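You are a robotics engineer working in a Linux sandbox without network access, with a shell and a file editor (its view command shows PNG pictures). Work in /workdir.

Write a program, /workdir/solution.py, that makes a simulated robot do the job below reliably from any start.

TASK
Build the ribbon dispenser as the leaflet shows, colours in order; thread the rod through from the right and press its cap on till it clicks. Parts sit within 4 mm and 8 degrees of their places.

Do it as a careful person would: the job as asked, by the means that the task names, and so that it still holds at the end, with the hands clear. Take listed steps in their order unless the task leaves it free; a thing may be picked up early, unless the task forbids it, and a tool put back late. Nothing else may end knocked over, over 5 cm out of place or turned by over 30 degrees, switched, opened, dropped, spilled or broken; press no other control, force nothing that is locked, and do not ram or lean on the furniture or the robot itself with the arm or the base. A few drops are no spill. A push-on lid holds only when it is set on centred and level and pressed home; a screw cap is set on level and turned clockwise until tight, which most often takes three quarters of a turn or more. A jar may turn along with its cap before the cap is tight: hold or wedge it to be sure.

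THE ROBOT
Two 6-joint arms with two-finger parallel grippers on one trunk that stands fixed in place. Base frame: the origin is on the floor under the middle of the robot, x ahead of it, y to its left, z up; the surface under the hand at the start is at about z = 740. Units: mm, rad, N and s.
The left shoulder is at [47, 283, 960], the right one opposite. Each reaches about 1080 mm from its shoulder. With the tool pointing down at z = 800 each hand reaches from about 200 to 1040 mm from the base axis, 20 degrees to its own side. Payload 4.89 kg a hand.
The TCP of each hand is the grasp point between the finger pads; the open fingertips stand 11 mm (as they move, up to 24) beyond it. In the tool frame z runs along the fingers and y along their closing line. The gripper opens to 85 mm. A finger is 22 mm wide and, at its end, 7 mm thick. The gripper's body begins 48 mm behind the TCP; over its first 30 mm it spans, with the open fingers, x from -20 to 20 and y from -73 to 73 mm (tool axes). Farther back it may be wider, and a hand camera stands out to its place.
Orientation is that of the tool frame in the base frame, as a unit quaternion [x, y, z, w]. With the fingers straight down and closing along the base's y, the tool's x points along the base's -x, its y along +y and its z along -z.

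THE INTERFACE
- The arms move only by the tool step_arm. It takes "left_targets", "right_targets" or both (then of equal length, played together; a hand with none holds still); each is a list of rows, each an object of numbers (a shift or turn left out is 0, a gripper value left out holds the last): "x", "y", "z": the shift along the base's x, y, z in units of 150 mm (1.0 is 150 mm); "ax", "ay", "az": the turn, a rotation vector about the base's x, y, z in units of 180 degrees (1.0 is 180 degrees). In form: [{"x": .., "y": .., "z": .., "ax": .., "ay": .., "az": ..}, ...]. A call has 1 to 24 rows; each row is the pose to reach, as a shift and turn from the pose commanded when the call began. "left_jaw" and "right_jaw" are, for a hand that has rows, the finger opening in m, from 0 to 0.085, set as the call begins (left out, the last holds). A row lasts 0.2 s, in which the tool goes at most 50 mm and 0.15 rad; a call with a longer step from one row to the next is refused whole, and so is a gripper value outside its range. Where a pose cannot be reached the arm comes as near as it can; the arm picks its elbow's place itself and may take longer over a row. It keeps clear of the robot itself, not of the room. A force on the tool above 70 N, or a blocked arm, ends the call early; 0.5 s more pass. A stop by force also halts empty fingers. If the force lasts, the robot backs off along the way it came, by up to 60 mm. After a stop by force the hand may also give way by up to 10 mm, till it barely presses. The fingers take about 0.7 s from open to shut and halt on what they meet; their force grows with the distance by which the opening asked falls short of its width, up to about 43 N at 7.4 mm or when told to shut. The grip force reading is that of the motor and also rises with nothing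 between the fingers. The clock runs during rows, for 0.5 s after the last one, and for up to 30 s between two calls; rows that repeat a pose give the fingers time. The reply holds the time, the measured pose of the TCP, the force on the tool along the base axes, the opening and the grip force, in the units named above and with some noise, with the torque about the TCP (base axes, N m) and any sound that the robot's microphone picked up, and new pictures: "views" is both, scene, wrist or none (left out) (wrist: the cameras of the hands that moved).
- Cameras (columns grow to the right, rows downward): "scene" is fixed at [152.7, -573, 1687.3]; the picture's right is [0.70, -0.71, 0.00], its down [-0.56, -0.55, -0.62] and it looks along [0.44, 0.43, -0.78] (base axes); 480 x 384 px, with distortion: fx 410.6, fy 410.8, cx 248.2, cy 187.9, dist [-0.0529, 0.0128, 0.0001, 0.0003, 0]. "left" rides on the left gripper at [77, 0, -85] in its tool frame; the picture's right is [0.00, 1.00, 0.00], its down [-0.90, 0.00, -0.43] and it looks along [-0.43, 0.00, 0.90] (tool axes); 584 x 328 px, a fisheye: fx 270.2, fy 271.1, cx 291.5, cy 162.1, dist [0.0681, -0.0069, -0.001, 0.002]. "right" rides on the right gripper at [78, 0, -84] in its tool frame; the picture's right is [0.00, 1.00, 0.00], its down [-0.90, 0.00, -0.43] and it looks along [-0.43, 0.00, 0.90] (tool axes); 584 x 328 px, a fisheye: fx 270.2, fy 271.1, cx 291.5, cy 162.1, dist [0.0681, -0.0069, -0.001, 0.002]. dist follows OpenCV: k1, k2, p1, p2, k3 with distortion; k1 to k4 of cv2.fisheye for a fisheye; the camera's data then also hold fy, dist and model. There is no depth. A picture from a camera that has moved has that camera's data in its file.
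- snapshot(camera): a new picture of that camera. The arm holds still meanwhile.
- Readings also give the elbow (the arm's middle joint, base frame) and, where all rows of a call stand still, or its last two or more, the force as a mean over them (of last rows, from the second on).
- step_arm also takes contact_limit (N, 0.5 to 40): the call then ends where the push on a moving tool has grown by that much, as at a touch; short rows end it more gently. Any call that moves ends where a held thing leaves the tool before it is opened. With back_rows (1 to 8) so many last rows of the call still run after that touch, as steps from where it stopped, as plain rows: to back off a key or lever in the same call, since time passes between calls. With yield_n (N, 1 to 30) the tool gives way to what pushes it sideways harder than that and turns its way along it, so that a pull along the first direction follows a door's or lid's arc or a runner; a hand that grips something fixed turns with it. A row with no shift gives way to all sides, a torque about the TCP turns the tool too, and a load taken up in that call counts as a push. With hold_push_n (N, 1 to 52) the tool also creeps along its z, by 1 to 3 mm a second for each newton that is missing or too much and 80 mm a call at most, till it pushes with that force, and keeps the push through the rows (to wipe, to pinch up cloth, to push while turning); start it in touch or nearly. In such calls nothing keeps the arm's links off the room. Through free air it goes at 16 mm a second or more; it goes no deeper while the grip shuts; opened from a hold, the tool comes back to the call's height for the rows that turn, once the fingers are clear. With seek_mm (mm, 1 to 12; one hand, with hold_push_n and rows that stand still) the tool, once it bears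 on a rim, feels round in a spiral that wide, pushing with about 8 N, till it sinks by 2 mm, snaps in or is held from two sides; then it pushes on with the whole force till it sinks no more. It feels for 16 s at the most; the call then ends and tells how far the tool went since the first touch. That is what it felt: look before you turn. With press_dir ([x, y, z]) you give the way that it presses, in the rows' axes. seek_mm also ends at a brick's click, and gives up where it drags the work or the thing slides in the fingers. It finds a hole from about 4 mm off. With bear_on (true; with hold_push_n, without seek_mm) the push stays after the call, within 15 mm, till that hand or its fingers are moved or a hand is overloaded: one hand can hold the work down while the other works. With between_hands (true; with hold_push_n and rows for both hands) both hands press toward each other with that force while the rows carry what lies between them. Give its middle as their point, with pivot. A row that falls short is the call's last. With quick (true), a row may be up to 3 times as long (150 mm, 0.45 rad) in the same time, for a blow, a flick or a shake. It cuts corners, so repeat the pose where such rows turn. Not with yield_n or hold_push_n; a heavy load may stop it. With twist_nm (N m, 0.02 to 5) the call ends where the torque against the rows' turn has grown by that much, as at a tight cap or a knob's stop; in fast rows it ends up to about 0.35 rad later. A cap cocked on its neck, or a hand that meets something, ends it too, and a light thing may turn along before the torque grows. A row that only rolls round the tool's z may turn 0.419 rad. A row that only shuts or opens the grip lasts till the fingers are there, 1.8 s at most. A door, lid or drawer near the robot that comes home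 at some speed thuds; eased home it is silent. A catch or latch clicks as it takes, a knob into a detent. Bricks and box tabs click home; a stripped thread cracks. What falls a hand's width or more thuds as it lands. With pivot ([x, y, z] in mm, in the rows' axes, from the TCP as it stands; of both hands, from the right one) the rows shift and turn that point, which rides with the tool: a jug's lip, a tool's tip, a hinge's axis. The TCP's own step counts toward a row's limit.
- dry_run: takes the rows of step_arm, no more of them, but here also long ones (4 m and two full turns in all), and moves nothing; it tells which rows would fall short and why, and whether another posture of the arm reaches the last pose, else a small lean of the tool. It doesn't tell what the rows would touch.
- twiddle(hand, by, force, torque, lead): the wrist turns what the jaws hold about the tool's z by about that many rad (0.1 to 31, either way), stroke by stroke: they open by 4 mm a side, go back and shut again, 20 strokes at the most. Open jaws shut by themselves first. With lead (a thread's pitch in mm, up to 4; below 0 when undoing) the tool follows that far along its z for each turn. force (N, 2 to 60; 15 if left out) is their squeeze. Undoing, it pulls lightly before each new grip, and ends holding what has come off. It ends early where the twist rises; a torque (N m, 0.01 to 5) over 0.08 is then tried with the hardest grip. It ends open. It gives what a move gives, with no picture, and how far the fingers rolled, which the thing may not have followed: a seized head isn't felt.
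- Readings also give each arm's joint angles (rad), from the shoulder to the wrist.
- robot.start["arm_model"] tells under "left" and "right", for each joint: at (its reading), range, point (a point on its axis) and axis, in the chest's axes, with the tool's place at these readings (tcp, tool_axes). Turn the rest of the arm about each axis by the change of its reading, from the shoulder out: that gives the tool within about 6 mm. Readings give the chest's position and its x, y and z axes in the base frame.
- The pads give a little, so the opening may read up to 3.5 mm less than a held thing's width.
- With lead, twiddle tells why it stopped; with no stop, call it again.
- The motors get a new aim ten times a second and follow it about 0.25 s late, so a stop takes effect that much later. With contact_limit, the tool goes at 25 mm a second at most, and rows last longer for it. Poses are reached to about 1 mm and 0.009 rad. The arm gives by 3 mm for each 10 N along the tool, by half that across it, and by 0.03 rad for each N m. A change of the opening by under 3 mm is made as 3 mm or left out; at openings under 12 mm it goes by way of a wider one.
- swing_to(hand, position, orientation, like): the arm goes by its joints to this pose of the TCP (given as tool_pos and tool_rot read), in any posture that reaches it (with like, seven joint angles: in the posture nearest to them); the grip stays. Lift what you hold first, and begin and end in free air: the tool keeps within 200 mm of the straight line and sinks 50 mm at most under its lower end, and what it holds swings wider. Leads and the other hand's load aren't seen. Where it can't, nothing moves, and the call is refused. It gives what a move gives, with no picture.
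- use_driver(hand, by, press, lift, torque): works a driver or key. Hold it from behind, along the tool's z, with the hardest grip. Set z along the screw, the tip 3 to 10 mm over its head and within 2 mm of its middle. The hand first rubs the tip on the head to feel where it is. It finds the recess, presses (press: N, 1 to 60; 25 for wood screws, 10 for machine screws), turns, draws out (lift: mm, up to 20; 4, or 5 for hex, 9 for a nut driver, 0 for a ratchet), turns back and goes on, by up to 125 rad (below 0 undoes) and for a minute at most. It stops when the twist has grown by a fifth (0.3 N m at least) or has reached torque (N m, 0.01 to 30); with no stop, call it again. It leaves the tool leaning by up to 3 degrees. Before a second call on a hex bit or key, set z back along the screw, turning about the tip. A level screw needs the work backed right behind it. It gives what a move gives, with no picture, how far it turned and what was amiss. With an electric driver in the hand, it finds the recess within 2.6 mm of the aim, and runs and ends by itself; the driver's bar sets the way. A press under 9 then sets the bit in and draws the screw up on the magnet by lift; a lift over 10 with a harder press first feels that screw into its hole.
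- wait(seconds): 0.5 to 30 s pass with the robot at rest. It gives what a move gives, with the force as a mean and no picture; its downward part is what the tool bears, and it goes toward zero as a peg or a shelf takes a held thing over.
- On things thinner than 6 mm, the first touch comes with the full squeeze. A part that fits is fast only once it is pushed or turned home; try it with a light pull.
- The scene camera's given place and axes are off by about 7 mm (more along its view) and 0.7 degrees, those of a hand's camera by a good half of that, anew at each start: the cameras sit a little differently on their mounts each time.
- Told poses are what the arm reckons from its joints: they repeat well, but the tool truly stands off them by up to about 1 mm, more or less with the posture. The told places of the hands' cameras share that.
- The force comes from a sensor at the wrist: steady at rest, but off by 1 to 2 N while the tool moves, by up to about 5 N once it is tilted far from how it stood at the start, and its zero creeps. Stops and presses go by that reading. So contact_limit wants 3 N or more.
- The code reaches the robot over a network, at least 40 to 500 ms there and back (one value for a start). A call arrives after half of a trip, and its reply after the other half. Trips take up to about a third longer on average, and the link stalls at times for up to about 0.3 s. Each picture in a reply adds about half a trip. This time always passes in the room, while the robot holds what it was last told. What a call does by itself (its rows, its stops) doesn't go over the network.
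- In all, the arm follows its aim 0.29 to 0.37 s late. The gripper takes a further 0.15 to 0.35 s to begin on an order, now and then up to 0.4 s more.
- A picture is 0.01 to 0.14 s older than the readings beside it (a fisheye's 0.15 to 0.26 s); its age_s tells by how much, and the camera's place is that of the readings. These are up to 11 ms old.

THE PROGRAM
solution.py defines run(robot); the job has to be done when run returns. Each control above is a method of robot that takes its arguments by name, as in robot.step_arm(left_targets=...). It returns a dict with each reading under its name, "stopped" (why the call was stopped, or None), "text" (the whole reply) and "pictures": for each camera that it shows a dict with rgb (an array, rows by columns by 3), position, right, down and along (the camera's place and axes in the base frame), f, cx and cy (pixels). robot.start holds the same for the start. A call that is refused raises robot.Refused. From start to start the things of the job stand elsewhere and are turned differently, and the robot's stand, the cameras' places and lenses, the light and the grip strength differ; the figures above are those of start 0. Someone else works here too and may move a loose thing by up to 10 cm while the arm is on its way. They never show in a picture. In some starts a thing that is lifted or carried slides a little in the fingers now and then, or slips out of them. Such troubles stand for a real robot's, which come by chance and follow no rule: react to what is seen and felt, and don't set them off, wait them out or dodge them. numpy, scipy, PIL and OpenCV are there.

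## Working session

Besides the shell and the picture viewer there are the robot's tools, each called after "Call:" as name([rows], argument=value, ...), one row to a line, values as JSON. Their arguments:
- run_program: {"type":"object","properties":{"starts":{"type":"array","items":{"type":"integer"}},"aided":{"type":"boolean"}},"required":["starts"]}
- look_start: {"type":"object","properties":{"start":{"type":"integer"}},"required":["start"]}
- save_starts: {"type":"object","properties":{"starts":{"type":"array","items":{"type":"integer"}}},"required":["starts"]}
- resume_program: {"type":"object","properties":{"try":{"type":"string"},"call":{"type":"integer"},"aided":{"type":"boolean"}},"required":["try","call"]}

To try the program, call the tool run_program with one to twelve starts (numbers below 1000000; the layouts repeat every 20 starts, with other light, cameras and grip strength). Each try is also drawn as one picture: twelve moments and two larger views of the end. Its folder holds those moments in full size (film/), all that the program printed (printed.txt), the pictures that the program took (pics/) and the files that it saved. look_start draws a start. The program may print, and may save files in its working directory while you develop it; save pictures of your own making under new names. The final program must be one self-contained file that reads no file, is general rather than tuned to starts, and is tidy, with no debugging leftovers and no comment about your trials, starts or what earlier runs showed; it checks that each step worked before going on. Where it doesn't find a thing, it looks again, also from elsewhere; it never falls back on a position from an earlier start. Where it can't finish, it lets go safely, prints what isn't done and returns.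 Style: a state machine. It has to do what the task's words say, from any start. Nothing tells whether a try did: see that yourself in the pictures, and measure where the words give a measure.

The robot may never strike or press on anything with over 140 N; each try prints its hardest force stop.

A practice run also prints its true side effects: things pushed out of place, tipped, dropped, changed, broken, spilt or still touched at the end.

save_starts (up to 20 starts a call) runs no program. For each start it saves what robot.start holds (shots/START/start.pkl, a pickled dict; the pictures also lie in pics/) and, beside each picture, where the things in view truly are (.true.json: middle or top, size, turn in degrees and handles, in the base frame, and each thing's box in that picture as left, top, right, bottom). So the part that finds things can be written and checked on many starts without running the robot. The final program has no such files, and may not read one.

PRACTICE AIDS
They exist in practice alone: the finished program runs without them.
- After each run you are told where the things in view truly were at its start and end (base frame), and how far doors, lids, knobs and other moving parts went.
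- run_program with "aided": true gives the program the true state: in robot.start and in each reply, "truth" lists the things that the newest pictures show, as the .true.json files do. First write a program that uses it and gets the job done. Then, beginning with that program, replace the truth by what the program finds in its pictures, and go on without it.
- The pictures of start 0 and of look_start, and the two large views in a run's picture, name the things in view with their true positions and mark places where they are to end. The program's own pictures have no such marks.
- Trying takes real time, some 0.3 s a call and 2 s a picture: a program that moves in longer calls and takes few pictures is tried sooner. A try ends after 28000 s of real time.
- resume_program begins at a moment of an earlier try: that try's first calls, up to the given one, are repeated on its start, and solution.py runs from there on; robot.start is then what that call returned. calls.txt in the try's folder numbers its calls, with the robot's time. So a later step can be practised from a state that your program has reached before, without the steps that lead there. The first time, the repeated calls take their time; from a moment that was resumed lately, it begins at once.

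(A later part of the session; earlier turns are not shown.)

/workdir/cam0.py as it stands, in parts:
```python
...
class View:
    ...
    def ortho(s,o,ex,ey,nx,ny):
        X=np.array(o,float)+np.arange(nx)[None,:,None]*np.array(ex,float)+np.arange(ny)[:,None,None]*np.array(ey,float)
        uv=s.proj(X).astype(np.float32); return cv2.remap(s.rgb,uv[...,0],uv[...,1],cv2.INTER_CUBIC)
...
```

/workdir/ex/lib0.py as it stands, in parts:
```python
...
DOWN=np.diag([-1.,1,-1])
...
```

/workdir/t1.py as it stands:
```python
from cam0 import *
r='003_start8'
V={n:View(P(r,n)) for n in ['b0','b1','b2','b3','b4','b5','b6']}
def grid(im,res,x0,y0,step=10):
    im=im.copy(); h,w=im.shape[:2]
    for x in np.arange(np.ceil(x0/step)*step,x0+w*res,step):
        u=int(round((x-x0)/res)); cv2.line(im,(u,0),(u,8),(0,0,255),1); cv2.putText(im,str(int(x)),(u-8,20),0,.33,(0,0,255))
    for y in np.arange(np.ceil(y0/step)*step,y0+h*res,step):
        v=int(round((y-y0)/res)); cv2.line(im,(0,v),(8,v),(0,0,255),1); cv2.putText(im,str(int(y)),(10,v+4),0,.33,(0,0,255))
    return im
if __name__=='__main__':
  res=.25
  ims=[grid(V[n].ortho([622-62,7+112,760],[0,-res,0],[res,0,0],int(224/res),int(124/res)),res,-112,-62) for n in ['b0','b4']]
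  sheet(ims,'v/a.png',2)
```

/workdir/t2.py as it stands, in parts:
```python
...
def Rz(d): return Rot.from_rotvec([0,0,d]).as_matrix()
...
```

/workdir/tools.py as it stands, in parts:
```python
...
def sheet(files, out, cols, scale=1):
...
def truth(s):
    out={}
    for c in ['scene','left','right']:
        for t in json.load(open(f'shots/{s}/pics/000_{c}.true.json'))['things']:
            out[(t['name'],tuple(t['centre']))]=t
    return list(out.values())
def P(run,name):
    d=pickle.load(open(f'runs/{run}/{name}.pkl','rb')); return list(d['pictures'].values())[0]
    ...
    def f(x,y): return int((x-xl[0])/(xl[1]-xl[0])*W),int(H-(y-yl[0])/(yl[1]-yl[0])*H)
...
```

View /workdir/v/a.png

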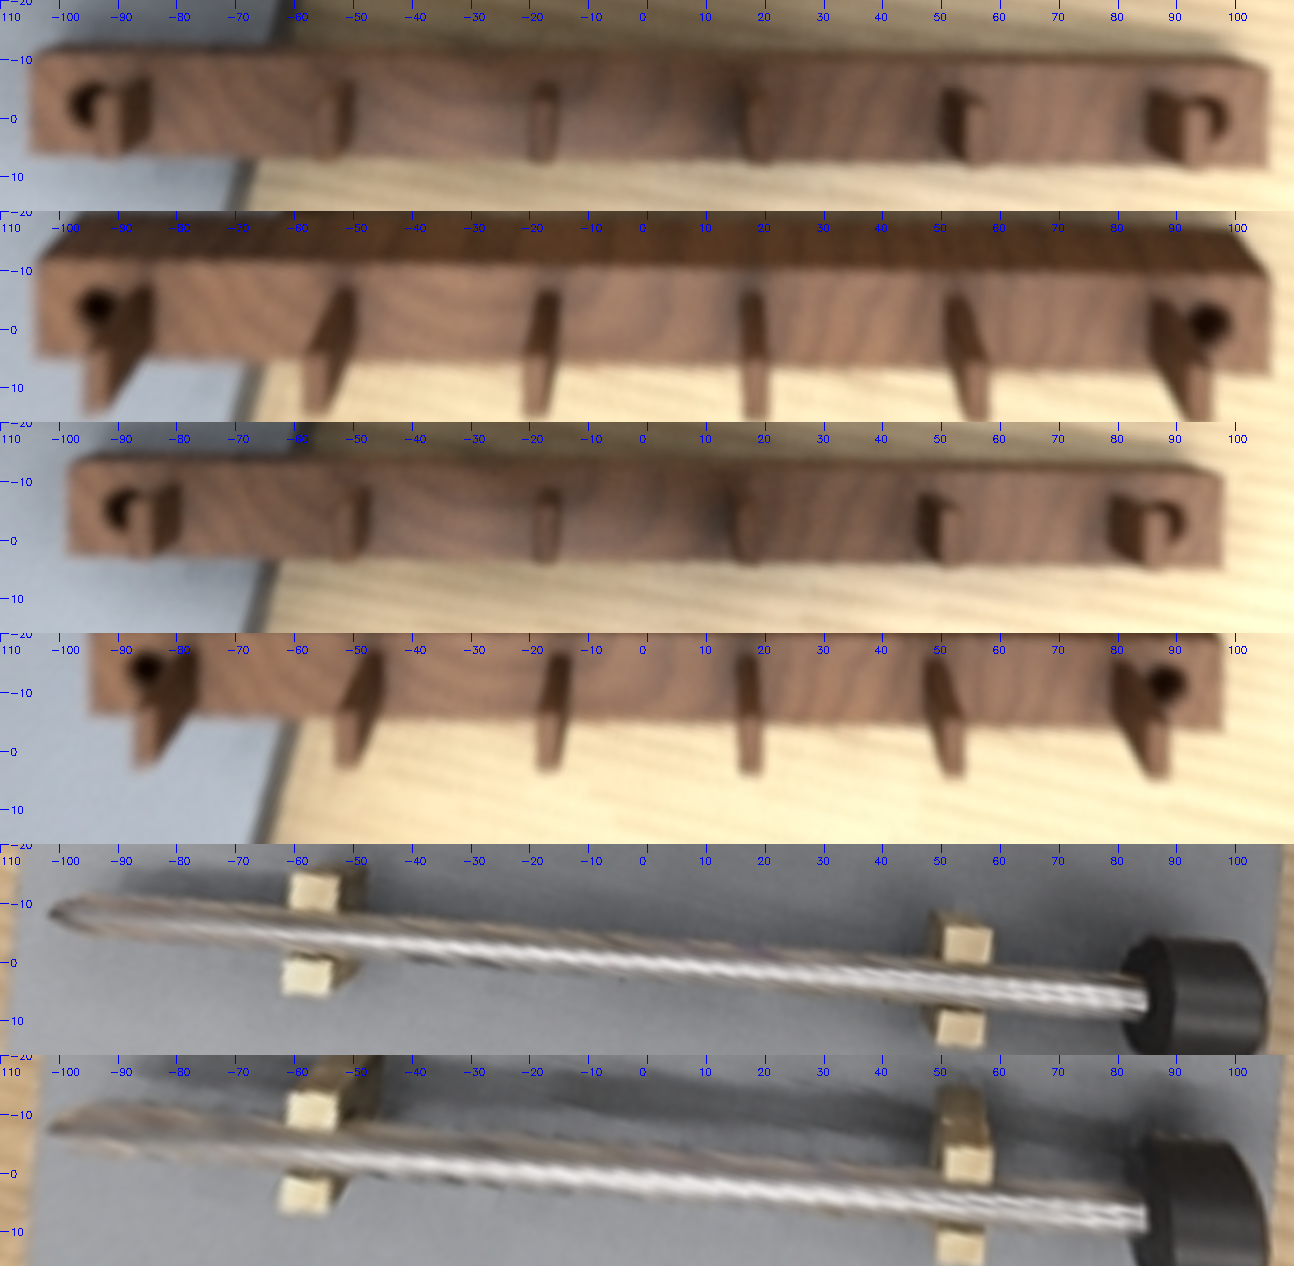

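```bash
cd /workdir; cat > t3.py <<'E'
from t2 import *
dl=np.load('v/dl.npy'); print(dl, np.load('v/dr.npy'))
for n in ['b0','b4','c0','d0','d1','d2']:
    p=P('003_start8',n); print(n,p['position'],p['along'],p['f'],p['fy'],p['dist'])
E
python t3.py; cat ex/e1.py; cat runs/003_start8/printed.txt | tail -30
```

```text
[-1.09815708e+00  7.01842958e+00 -2.20598129e+01 -3.61062052e-03
 -1.84231623e-03 -1.04866670e-02] [-1.37894459e+00  2.96975113e+00 -3.91787299e+00  4.47469163e-03
 -2.93129941e-04  7.60652368e-03]
b0 [575.4   7.5 953.3] [ 0.4306 -0.0034 -0.9026] 270.2 271.1 [ 0.0681 -0.0069 -0.001   0.002 ]
b4 [621.9  53.2 953.9] [-0.0015 -0.4315 -0.9021] 270.2 271.1 [ 0.0681 -0.0069 -0.001   0.002 ]
c0 [575.8 360.2 963.9] [ 0.4291 -0.0035 -0.9033] 270.2 271.1 [ 0.0681 -0.0069 -0.001   0.002 ]
d0 [442.2 146.7 945. ] [ 4.313e-01  6.000e-04 -9.022e-01] 270.2 271.1 [ 0.0681 -0.0069 -0.001   0.002 ]
d1 [368.1 146.4 908.9] [ 0.7723  0.0026 -0.6353] 270.2 271.1 [ 0.0681 -0.0069 -0.001   0.002 ]
d2 [459.8 217.5 934.2] [ 0.1976 -0.544  -0.8154] 270.2 271.1 [ 0.0681 -0.0069 -0.001   0.002 ]
import time
def run(robot):
    L=Arm(robot,'left'); R=Arm(robot,'right')
    t=time.time()
    R.go([500,-450,1050])
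    print(R.last['text'])
    L.go([600,100,1050])
    L.snap('a0')
    print(L.r.snapshot(camera='scene')['text'])
    L.lookat([930,30,850],300,0,45); L.snap('a1')
    L.lookat([930,100,850],220,0,45); L.snap('a2')
    L.lookat([930,-60,850],220,0,45); L.snap('a3')
    L.go([600,0,1000],DOWN)
    b=[622,7,760]
    for i,(yaw,tilt) in enumerate([(0,0),(0,25),(-60,0),(-90,25),(-90,0),(60,0),(90,20)]):
        L.lookat(b,200,yaw,tilt); L.snap(f'b{i}')
    L.go([600,200,1000],DOWN)
    for i,(yaw,tilt) in enumerate([(0,0),(-60,20),(-90,25),(60,20)]):
        L.lookat([620,360,780],190,yaw,tilt); L.snap(f'c{i}')
    L.go([600,200,1000],DOWN)
    for i,(yaw,tilt) in enumerate([(0,0),(0,25),(-70,10)]):
        L.lookat([486,147,761],190,yaw,tilt); L.snap(f'd{i}')
    L.go([600,300,1000],DOWN)
    for i,(yaw,tilt) in enumerate([(0,0),(0,25),(70,10),(-70,10)]):
        R.lookat([513,-241,768],190,yaw,tilt); R.snap(f'e{i}')
    R.lookat([595,-250,779],170,0,0); R.snap('e4')
    print('real',time.time()-t)
chest axes: [[1.0, -0.0001, 0.0], [0.0001, 1.0, 0.0001], [0.0, -0.0001, 1.0]]
left go [ 600.  100. 1050.] err [-0.1 -0.7 -0.1] [0.23 0.   0.  ] t 4.8
taken
left go [ 788.8   30.  1001.3] err [-0.12  0.2   0.52] [ 0.26  0.23 -0.02] t 7.9
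left go [857.  100.  959.4] err [ 0.08 -0.2   0.17] [ 0.11 -0.03  0.04] t 9.9
left go [857.  -60.  959.4] err [-0.02 -0.8   0.07] [0.32 0.08 0.13] t 12.1
left go [ 600.    0. 1000.] err [ 0.2 -0.1  0.9] [-0.11 -0.34 -0.34] t 14.7
left go [652.4   7.  869.5] err [ 0.37 -0.1  -0.13] [-0.11  0.11 -0.34] t 16.4
left go [603.3   7.  872.1] err [ 0.41 -0.4   0.07] [-0.14  0.04  0.09] t 18.6
left go [637.2 -19.4 869.5] err [-0.21 -0.45  0.07] [-0.2   0.11 -0.1 ] t 21.8
left go [622.   25.7 872.1] err [ 0.3  -0.11  0.27] [-0.08 -0.04  0.18] t 24.2
left go [622.  -23.4 869.5] err [ 0.3  -0.67  0.77] [-0.08  0.08 -0.  ] t 26.4
left go [637.2  33.4 869.5] err [ 0.39 -0.75  0.27] [-0.1  -0.06 -0.1 ] t 31.6
left go [622.   -1.9 873.3] err [0.1  0.07 0.66] [ 0.12 -0.24 -0.04] t 34.1
left go [ 600.  200. 1000.] err [0.7 0.  0.1] [-0.23  0.   -0.23] t 37.9
left go [652.8 360.  879.8] err [ 0.34 -0.1   0.19] [-0.23  0.23 -0.23] t 39.9
left go [618.3 362.9 885. ] err [ 0.48 -0.51  0.71] [ 0.01 -0.34  0.2 ] t 42.8
left go [620.  372.5 884.3] err [ 0.3  -0.19  0.2 ] [-0.08 -0.08  0.02] t 45.1
left go [618.3 357.1 885. ] err [-0.02  0.01 -0.29] [ 0.04 -0.05  0.05] t 50.3
left go [ 600.  200. 1000.] err [ 0.4 -0.5  1. ] [0. 0. 0.] t 53.3
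left go [518.8 147.  860.8] err [ 0.44 -0.5   0.49] [ 0.11 -0.11  0.11] t 55.0
left go [473.5 147.  865.3] err [ 0.79 -0.3   0.2 ] [ 0.22 -0.07  0.05] t 57.3
left go [491.1 133.  865. ] err [ 0.19 -0.27  0.02] [0.18 0.07 0.03] t 60.5
left go [ 600.  300. 1000.] err [0.6 0.1 0.2] [ 0.    0.   -0.23] t 63.7
right go [ 545.8 -241.   867.8] err [-0.46 -0.6  -0.21] [-0.11  0.11  0.11] t 66.0
right go [ 500.5 -241.   872.3] err [-0.41 -0.4  -0.3 ] [ 0.09 -0.07  0.14] t 68.3
right go [ 518.1 -227.   872. ] err [-0.21 -0.53 -0.18] [0.16 0.16 0.14] t 71.5
right go [ 518.1 -255.   872. ] err [-0.51 -0.17 -0.38] [-0.01  0.2   0.02] t 76.5
right go [ 632.4 -250.   859.4] err [-0.51 -0.6   0.15] [0.   0.34 0.  ] t 79.8
real 55.12161827087402
```

```bash
cd /workdir; cat > t3.py <<'E'
from t2 import *
from t1 import grid
dl=np.r_[-1.51,4.27,-7.27,np.radians([-.247,-.046,-.229])]; np.save('v/dl.npy',dl); dr=np.load('v/dr.npy')
T=truth(8)
g=[t for t in T if t['name']=='ribbon guide'][0]
c=np.array(g['centre'],float); yaw=np.radians(g['yaw'])
ims=[]
R=Rz(yaw)@Rot.from_rotvec([0,np.radians(g['tilt']),0]).as_matrix()
res=.17
for n,z in [('d0',-1),('d1',-1),('d1',13),('d1',-13)]:
    v=View(P('003_start8',n),dl); 
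    ims.append(grid(v.ortho(c+R@[-110,-16,z],R@[res,0,0],R@[0,res,0],int(220/res),int(32/res)),res,-110,-16,5 if 0 else 10))
c=np.array([622,7,0.]); R=Rz(-np.pi/2)
for n,z in [('b0',762),('b0',776),('b1',776)]:
    v=View(P('003_start8',n),dl); 
    ims.append(grid(v.ortho(c+R@[-110,-58,z],R@[res,0,0],R@[0,res,0],int(220/res),int(32/res)),res,-110,-58,5 if 0 else 10))
sheet(ims,'v/a.png',1)
E
python t3.py
```

```text
(no output)
```

View /workdir/v/a.png

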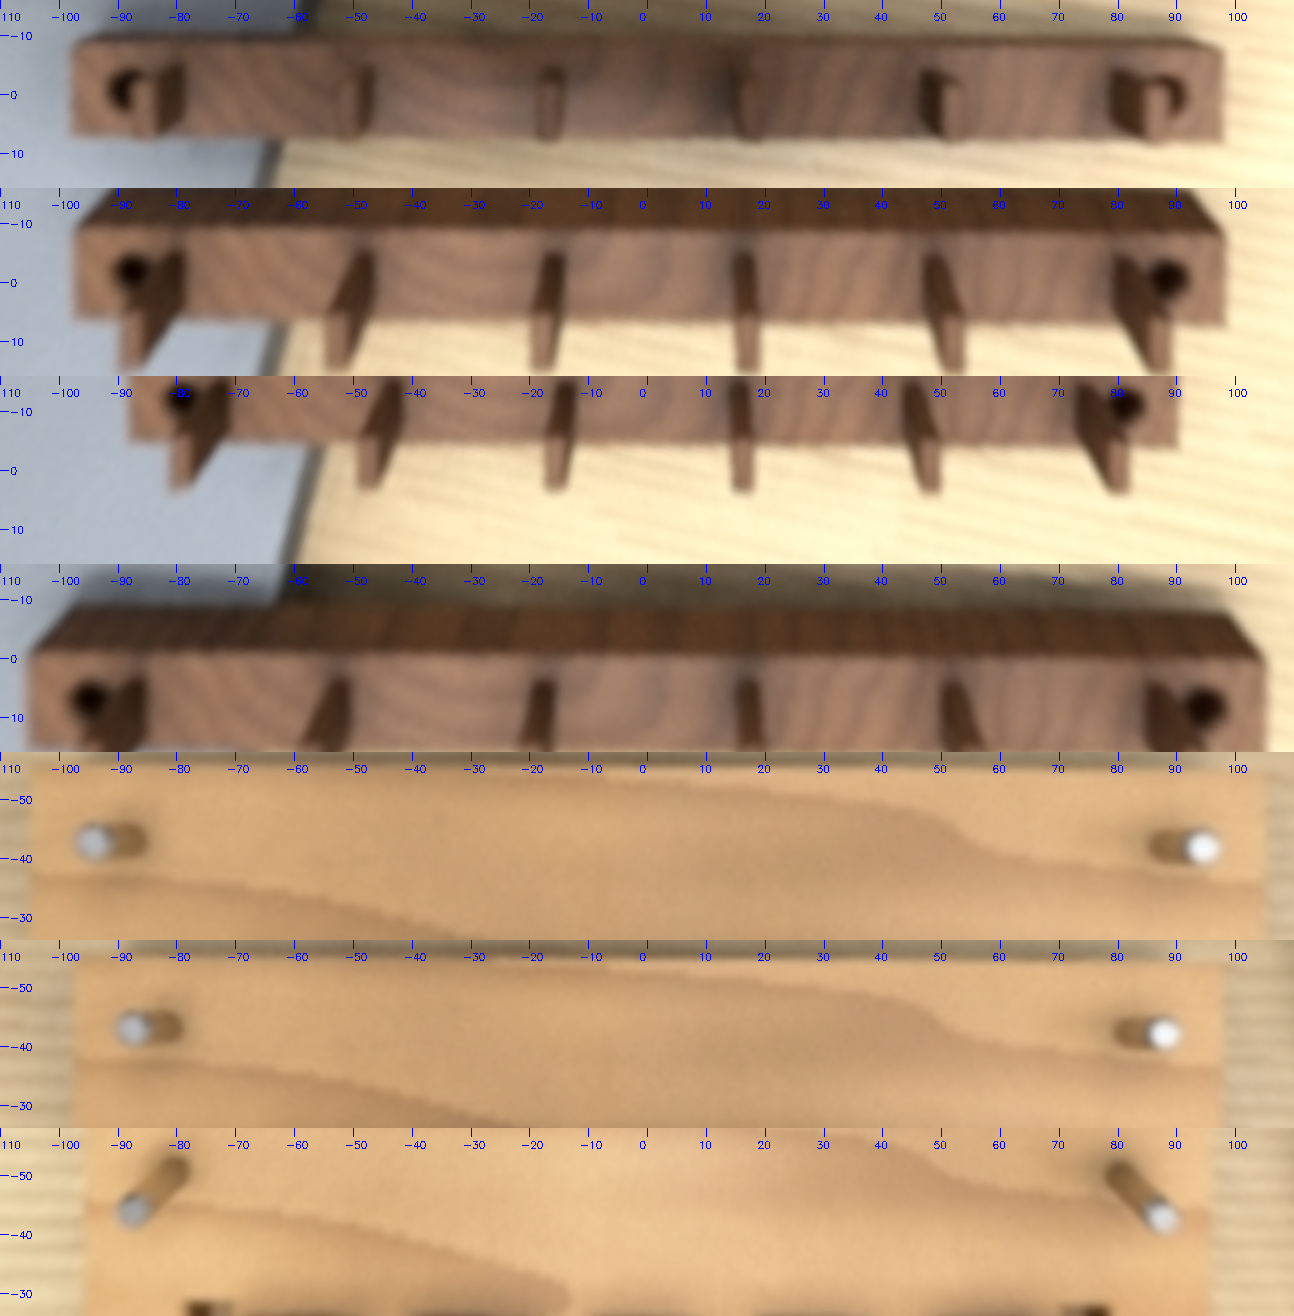

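```bash
cd /workdir
python -c "
from tools import *
ims=[P('003_start8',n)['rgb'][:220,60:524] for n in ['a2','a3']]
sheet(ims,'v/a.png',1,2.6)
"
```

```text
(no output)
```

View /workdir/v/a.png

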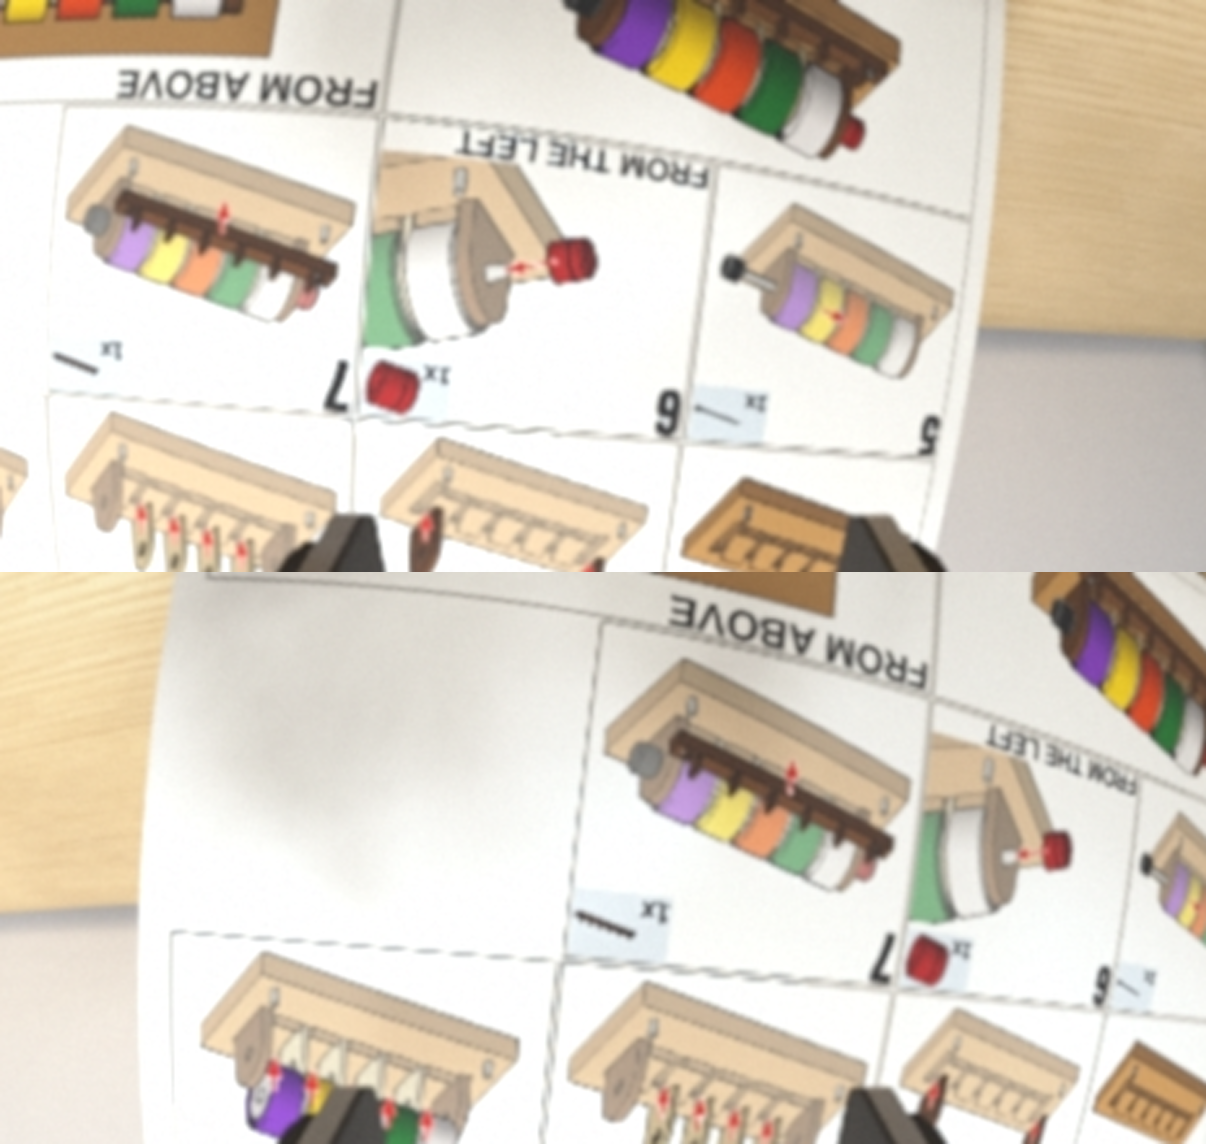

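```bash
cd /workdir; python -c "
from tools import *
d=pickle.load(open('runs/006_start12/s0.pkl','rb'))
a=np.rot90(d['right']['pictures']['right']['rgb'][170:328,440:584],1)
d=pickle.load(open('runs/006_start12/s1.pkl','rb'))
b=np.rot90(d['right']['pictures']['right']['rgb'][170:328,0:158],-1)
sheet([a,b],'v/a.png',2,3.5)
"
```

```text
(no output)
```

View /workdir/v/a.png

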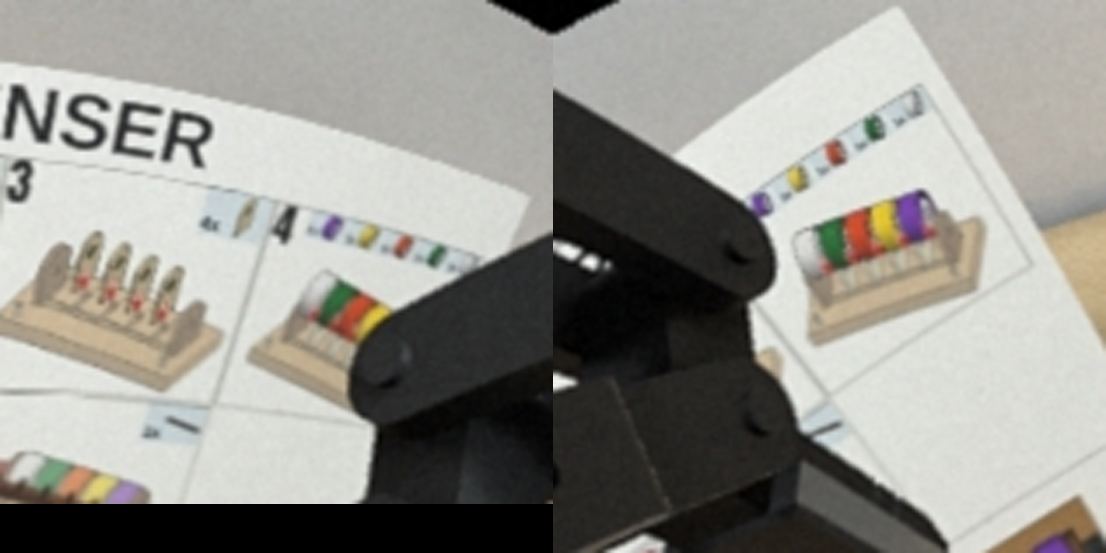

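```bash
cd /workdir
python -c "
import pickle,numpy as np
for s in (0,7):
  d=pickle.load(open(f'shots/{s}/start.pkl','rb'))
  print([k for k in d]) if s==0 else 0
  m=d['arm_model']
  for h in ('left','right'):
    print(h,m[h] if s==0 else m[h].get('tcp'))
  print(d['chest position'],d['chest axes'])
"
python - <<'E'
import sys; sys.path.insert(0,'/workdir')
import os; os.chdir('/workdir')
from tools import *
for s in range(20):
    T=truth(s); f=lambda n:[t for t in T if t['name']==n]
    o=[]
    for n in ['dispenser base','ribbon guide','rod cap','headed rod','ribbon board','divider board','dispenser leaflet']:
        t=f(n); o.append('%s(%d,%d,%d|%d/%d)'%(n.split()[1][:3],*t[0]['centre'],t[0]['yaw'],t[0]['tilt']) if t else '-')
    print(s,' '.join(o))
E
```

```text
['stopped', 'text', 'clock', 'left_tool_pos', 'left_tool_rot', 'left_contact_force', 'left_wrist_torque', 'left_finger_gap', 'left_finger_force', 'left_joint angles', 'left_elbow', 'right_tool_pos', 'right_tool_rot', 'right_contact_force', 'right_wrist_torque', 'right_finger_gap', 'right_finger_force', 'right_joint angles', 'right_elbow', 'chest position', 'chest axes', 'pictures', 'arm_model']
left {'at': [0.09198, 0.14696, 0.0, 1.58336, 1.73189, 1.57167, 0.09076], 'range': [[-2.96706, 2.96706], [-1.65806, 1.95477], [0.0, 0.0], [0.03491, 2.86234], [-1.15192, 4.76475], [-2.96706, 2.96706], [-3.05433, 3.05433]], 'point': [[60.0, 420.0, 0.0], [47.3, 282.6, 0.0], [47.3, 282.6, 0.0], [121.4, 407.3, 420.4], [506.8, 371.8, 358.1], [495.1, 245.3, 358.1], [594.8, 236.2, 258.2]], 'axis': [[0.0, 0.0, -1.0], [0.0918, 0.9958, 0.0], [0.0, 0.0, 0.0], [0.0918, 0.9958, 0.0], [-0.0918, -0.9958, 0.0], [0.9958, -0.0918, 0.0014], [-0.0015, -0.0008, 1.0]], 'slides': [False, False, False, False, False, False, False], 'tcp':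 [595.0, 236.4, 116.2], 'tool_axes': [[-1.0, 0.0012, -0.0015], [0.0012, 1.0, 0.0008], [0.0015, 0.0008, -1.0]]}
right {'at': [-0.15586, 0.18832, 0.0, 1.60221, 1.79088, 1.57341, -0.15621], 'range': [[-2.96706, 2.96706], [-1.65806, 1.95477], [0.0, 0.0], [0.03491, 2.86234], [-1.15192, 4.76475], [-2.96706, 2.96706], [-3.05433, 3.05433]], 'point': [[60.0, -420.0, 0.0], [81.4, -283.7, 0.0], [81.4, -283.7, 0.0], [139.7, -425.4, 417.5], [517.6, -484.8, 332.0], [537.3, -359.4, 332.0], [636.1, -375.1, 232.1]], 'axis': [[0.0, 0.0, 1.0], [0.1552, 0.9879, 0.0], [0.0, 0.0, 0.0], [0.1552, 0.9879, 0.0], [-0.1552, -0.9879, 0.0], [-0.9879, 0.1552, -0.0004], [0.0, -0.0027, -1.0]], 'slides': [False, False, False, False, False, False, False], 'tcp': [636.1, -375.5, 90.0], 'tool_axes': [[-1.0, -0.0004, 0.0], [-0.0004, 1.0, -0.0027], [0.0, -0.0027, -1.0]]}
[0.0, 0.2, 960.1] [[1.0, 0.0004, 0.0], [-0.0004, 1.0, 0.0], [0.0, 0.0, 1.0]]
left [556.2, 206.5, 46.9]
right [655.4, -442.0, 34.5]
[-0.1, 0.2, 960.0] [[1.0, 0.0, 0.0], [0.0, 1.0, 0.0], [0.0, 0.0, 1.0]]
0 bas(592,-64,758|-110/0) gui(508,196,767|86/0) cap(642,215,764|139/0) rod(463,-363,768|-92/90) boa(565,-358,755|-88/0) - -
1 bas(705,-74,758|-176/0) gui(589,211,767|-73/0) cap(713,188,764|-110/0) rod(576,-300,768|-92/90) boa(678,-296,755|-89/0) - -
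2 bas(797,42,758|-39/0) gui(551,270,753|83/0) cap(762,301,764|90/0) rod(650,-264,768|-92/90) boa(752,-260,755|-89/0) - -
3 bas(754,-77,758|70/0) gui(648,280,767|-50/0) cap(757,152,764|17/0) rod(596,-379,768|-89/90) boa(698,-375,755|-89/0) - -
4 bas(694,-156,758|-86/0) gui(589,199,765|56/12) cap(766,138,764|-159/0) rod(644,-399,768|-93/90) boa(746,-400,755|-92/0) - -
5 bas(648,-56,758|86/0) gui(422,38,753|93/0) cap(613,210,764|-175/0) rod(447,-345,768|-92/90) boa(549,-340,755|-88/0) - -
6 bas(563,50,758|150/0) gui(419,276,753|-102/0) cap(569,371,764|93/0) rod(490,-190,768|-97/90) boa(592,-196,755|-94/0) - -
7 bas(664,-80,758|47/0) gui(614,245,767|-121/0) cap(742,163,764|-82/0) rod(553,-366,768|-100/90) boa(654,-376,755|-96/0) - -
8 bas(622,7,758|-90/0) gui(486,147,761|-99/5) cap(583,314,764|-10/0) rod(513,-241,768|-106/90) boa(613,-260,755|-102/0) - -
9 bas(712,95,758|-157/0) gui(563,283,753|94/0) cap(715,360,764|47/0) rod(621,-195,768|-92/90) boa(723,-192,755|-90/0) - -
10 bas(764,-17,758|-141/0) gui(963,162,753|-111/0) cap(770,238,764|106/0) rod(676,-323,768|-86/90) boa(778,-315,755|-87/0) - -
11 bas(718,-3,758|89/0) gui(550,326,767|84/0) cap(655,257,764|52/0) rod(564,-310,768|-106/90) - boa(668,269,747|-93/0) -
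12 bas(629,-96,758|-76/0) gui(431,160,748|-101/90) cap(550,196,764|-126/0) rod(478,-405,768|-93/90) boa(580,-404,755|-90/0) - -
13 bas(564,-153,758|50/0) gui(712,303,753|-167/0) cap(634,97,764|-84/0) rod(473,-421,768|-90/90) - boa(623,156,747|-84/0) -
14 bas(708,-91,758|-143/0) gui(599,190,767|75/0) cap(676,171,764|-95/0) rod(602,-356,768|-107/90) boa(701,-381,755|-105/0) - -
15 bas(555,-75,758|103/0) gui(625,66,753|179/0) cap(579,181,764|79/0) rod(509,-375,768|-90/90) boa(611,-377,755|-92/0) - -
16 bas(700,-22,758|153/0) gui(813,360,753|-73/0) cap(616,270,764|-33/0) rod(528,-262,768|-92/90) boa(630,-260,755|-90/0) - -
17 bas(598,-80,758|133/0) gui(546,285,767|-135/0) cap(634,173,764|-99/0) rod(551,-352,768|-103/90) boa(651,-372,755|-102/0) - -
18 bas(797,-67,758|52/0) gui(757,337,761|-23/13) cap(761,162,764|166/0) rod(612,-356,768|-94/90) - boa(724,195,747|-96/0) -
19 bas(704,48,758|-180/0) gui(527,273,767|-116/0) cap(617,279,764|-170/0) rod(500,-242,768|-105/90) boa(600,-262,755|-102/0) - -
```

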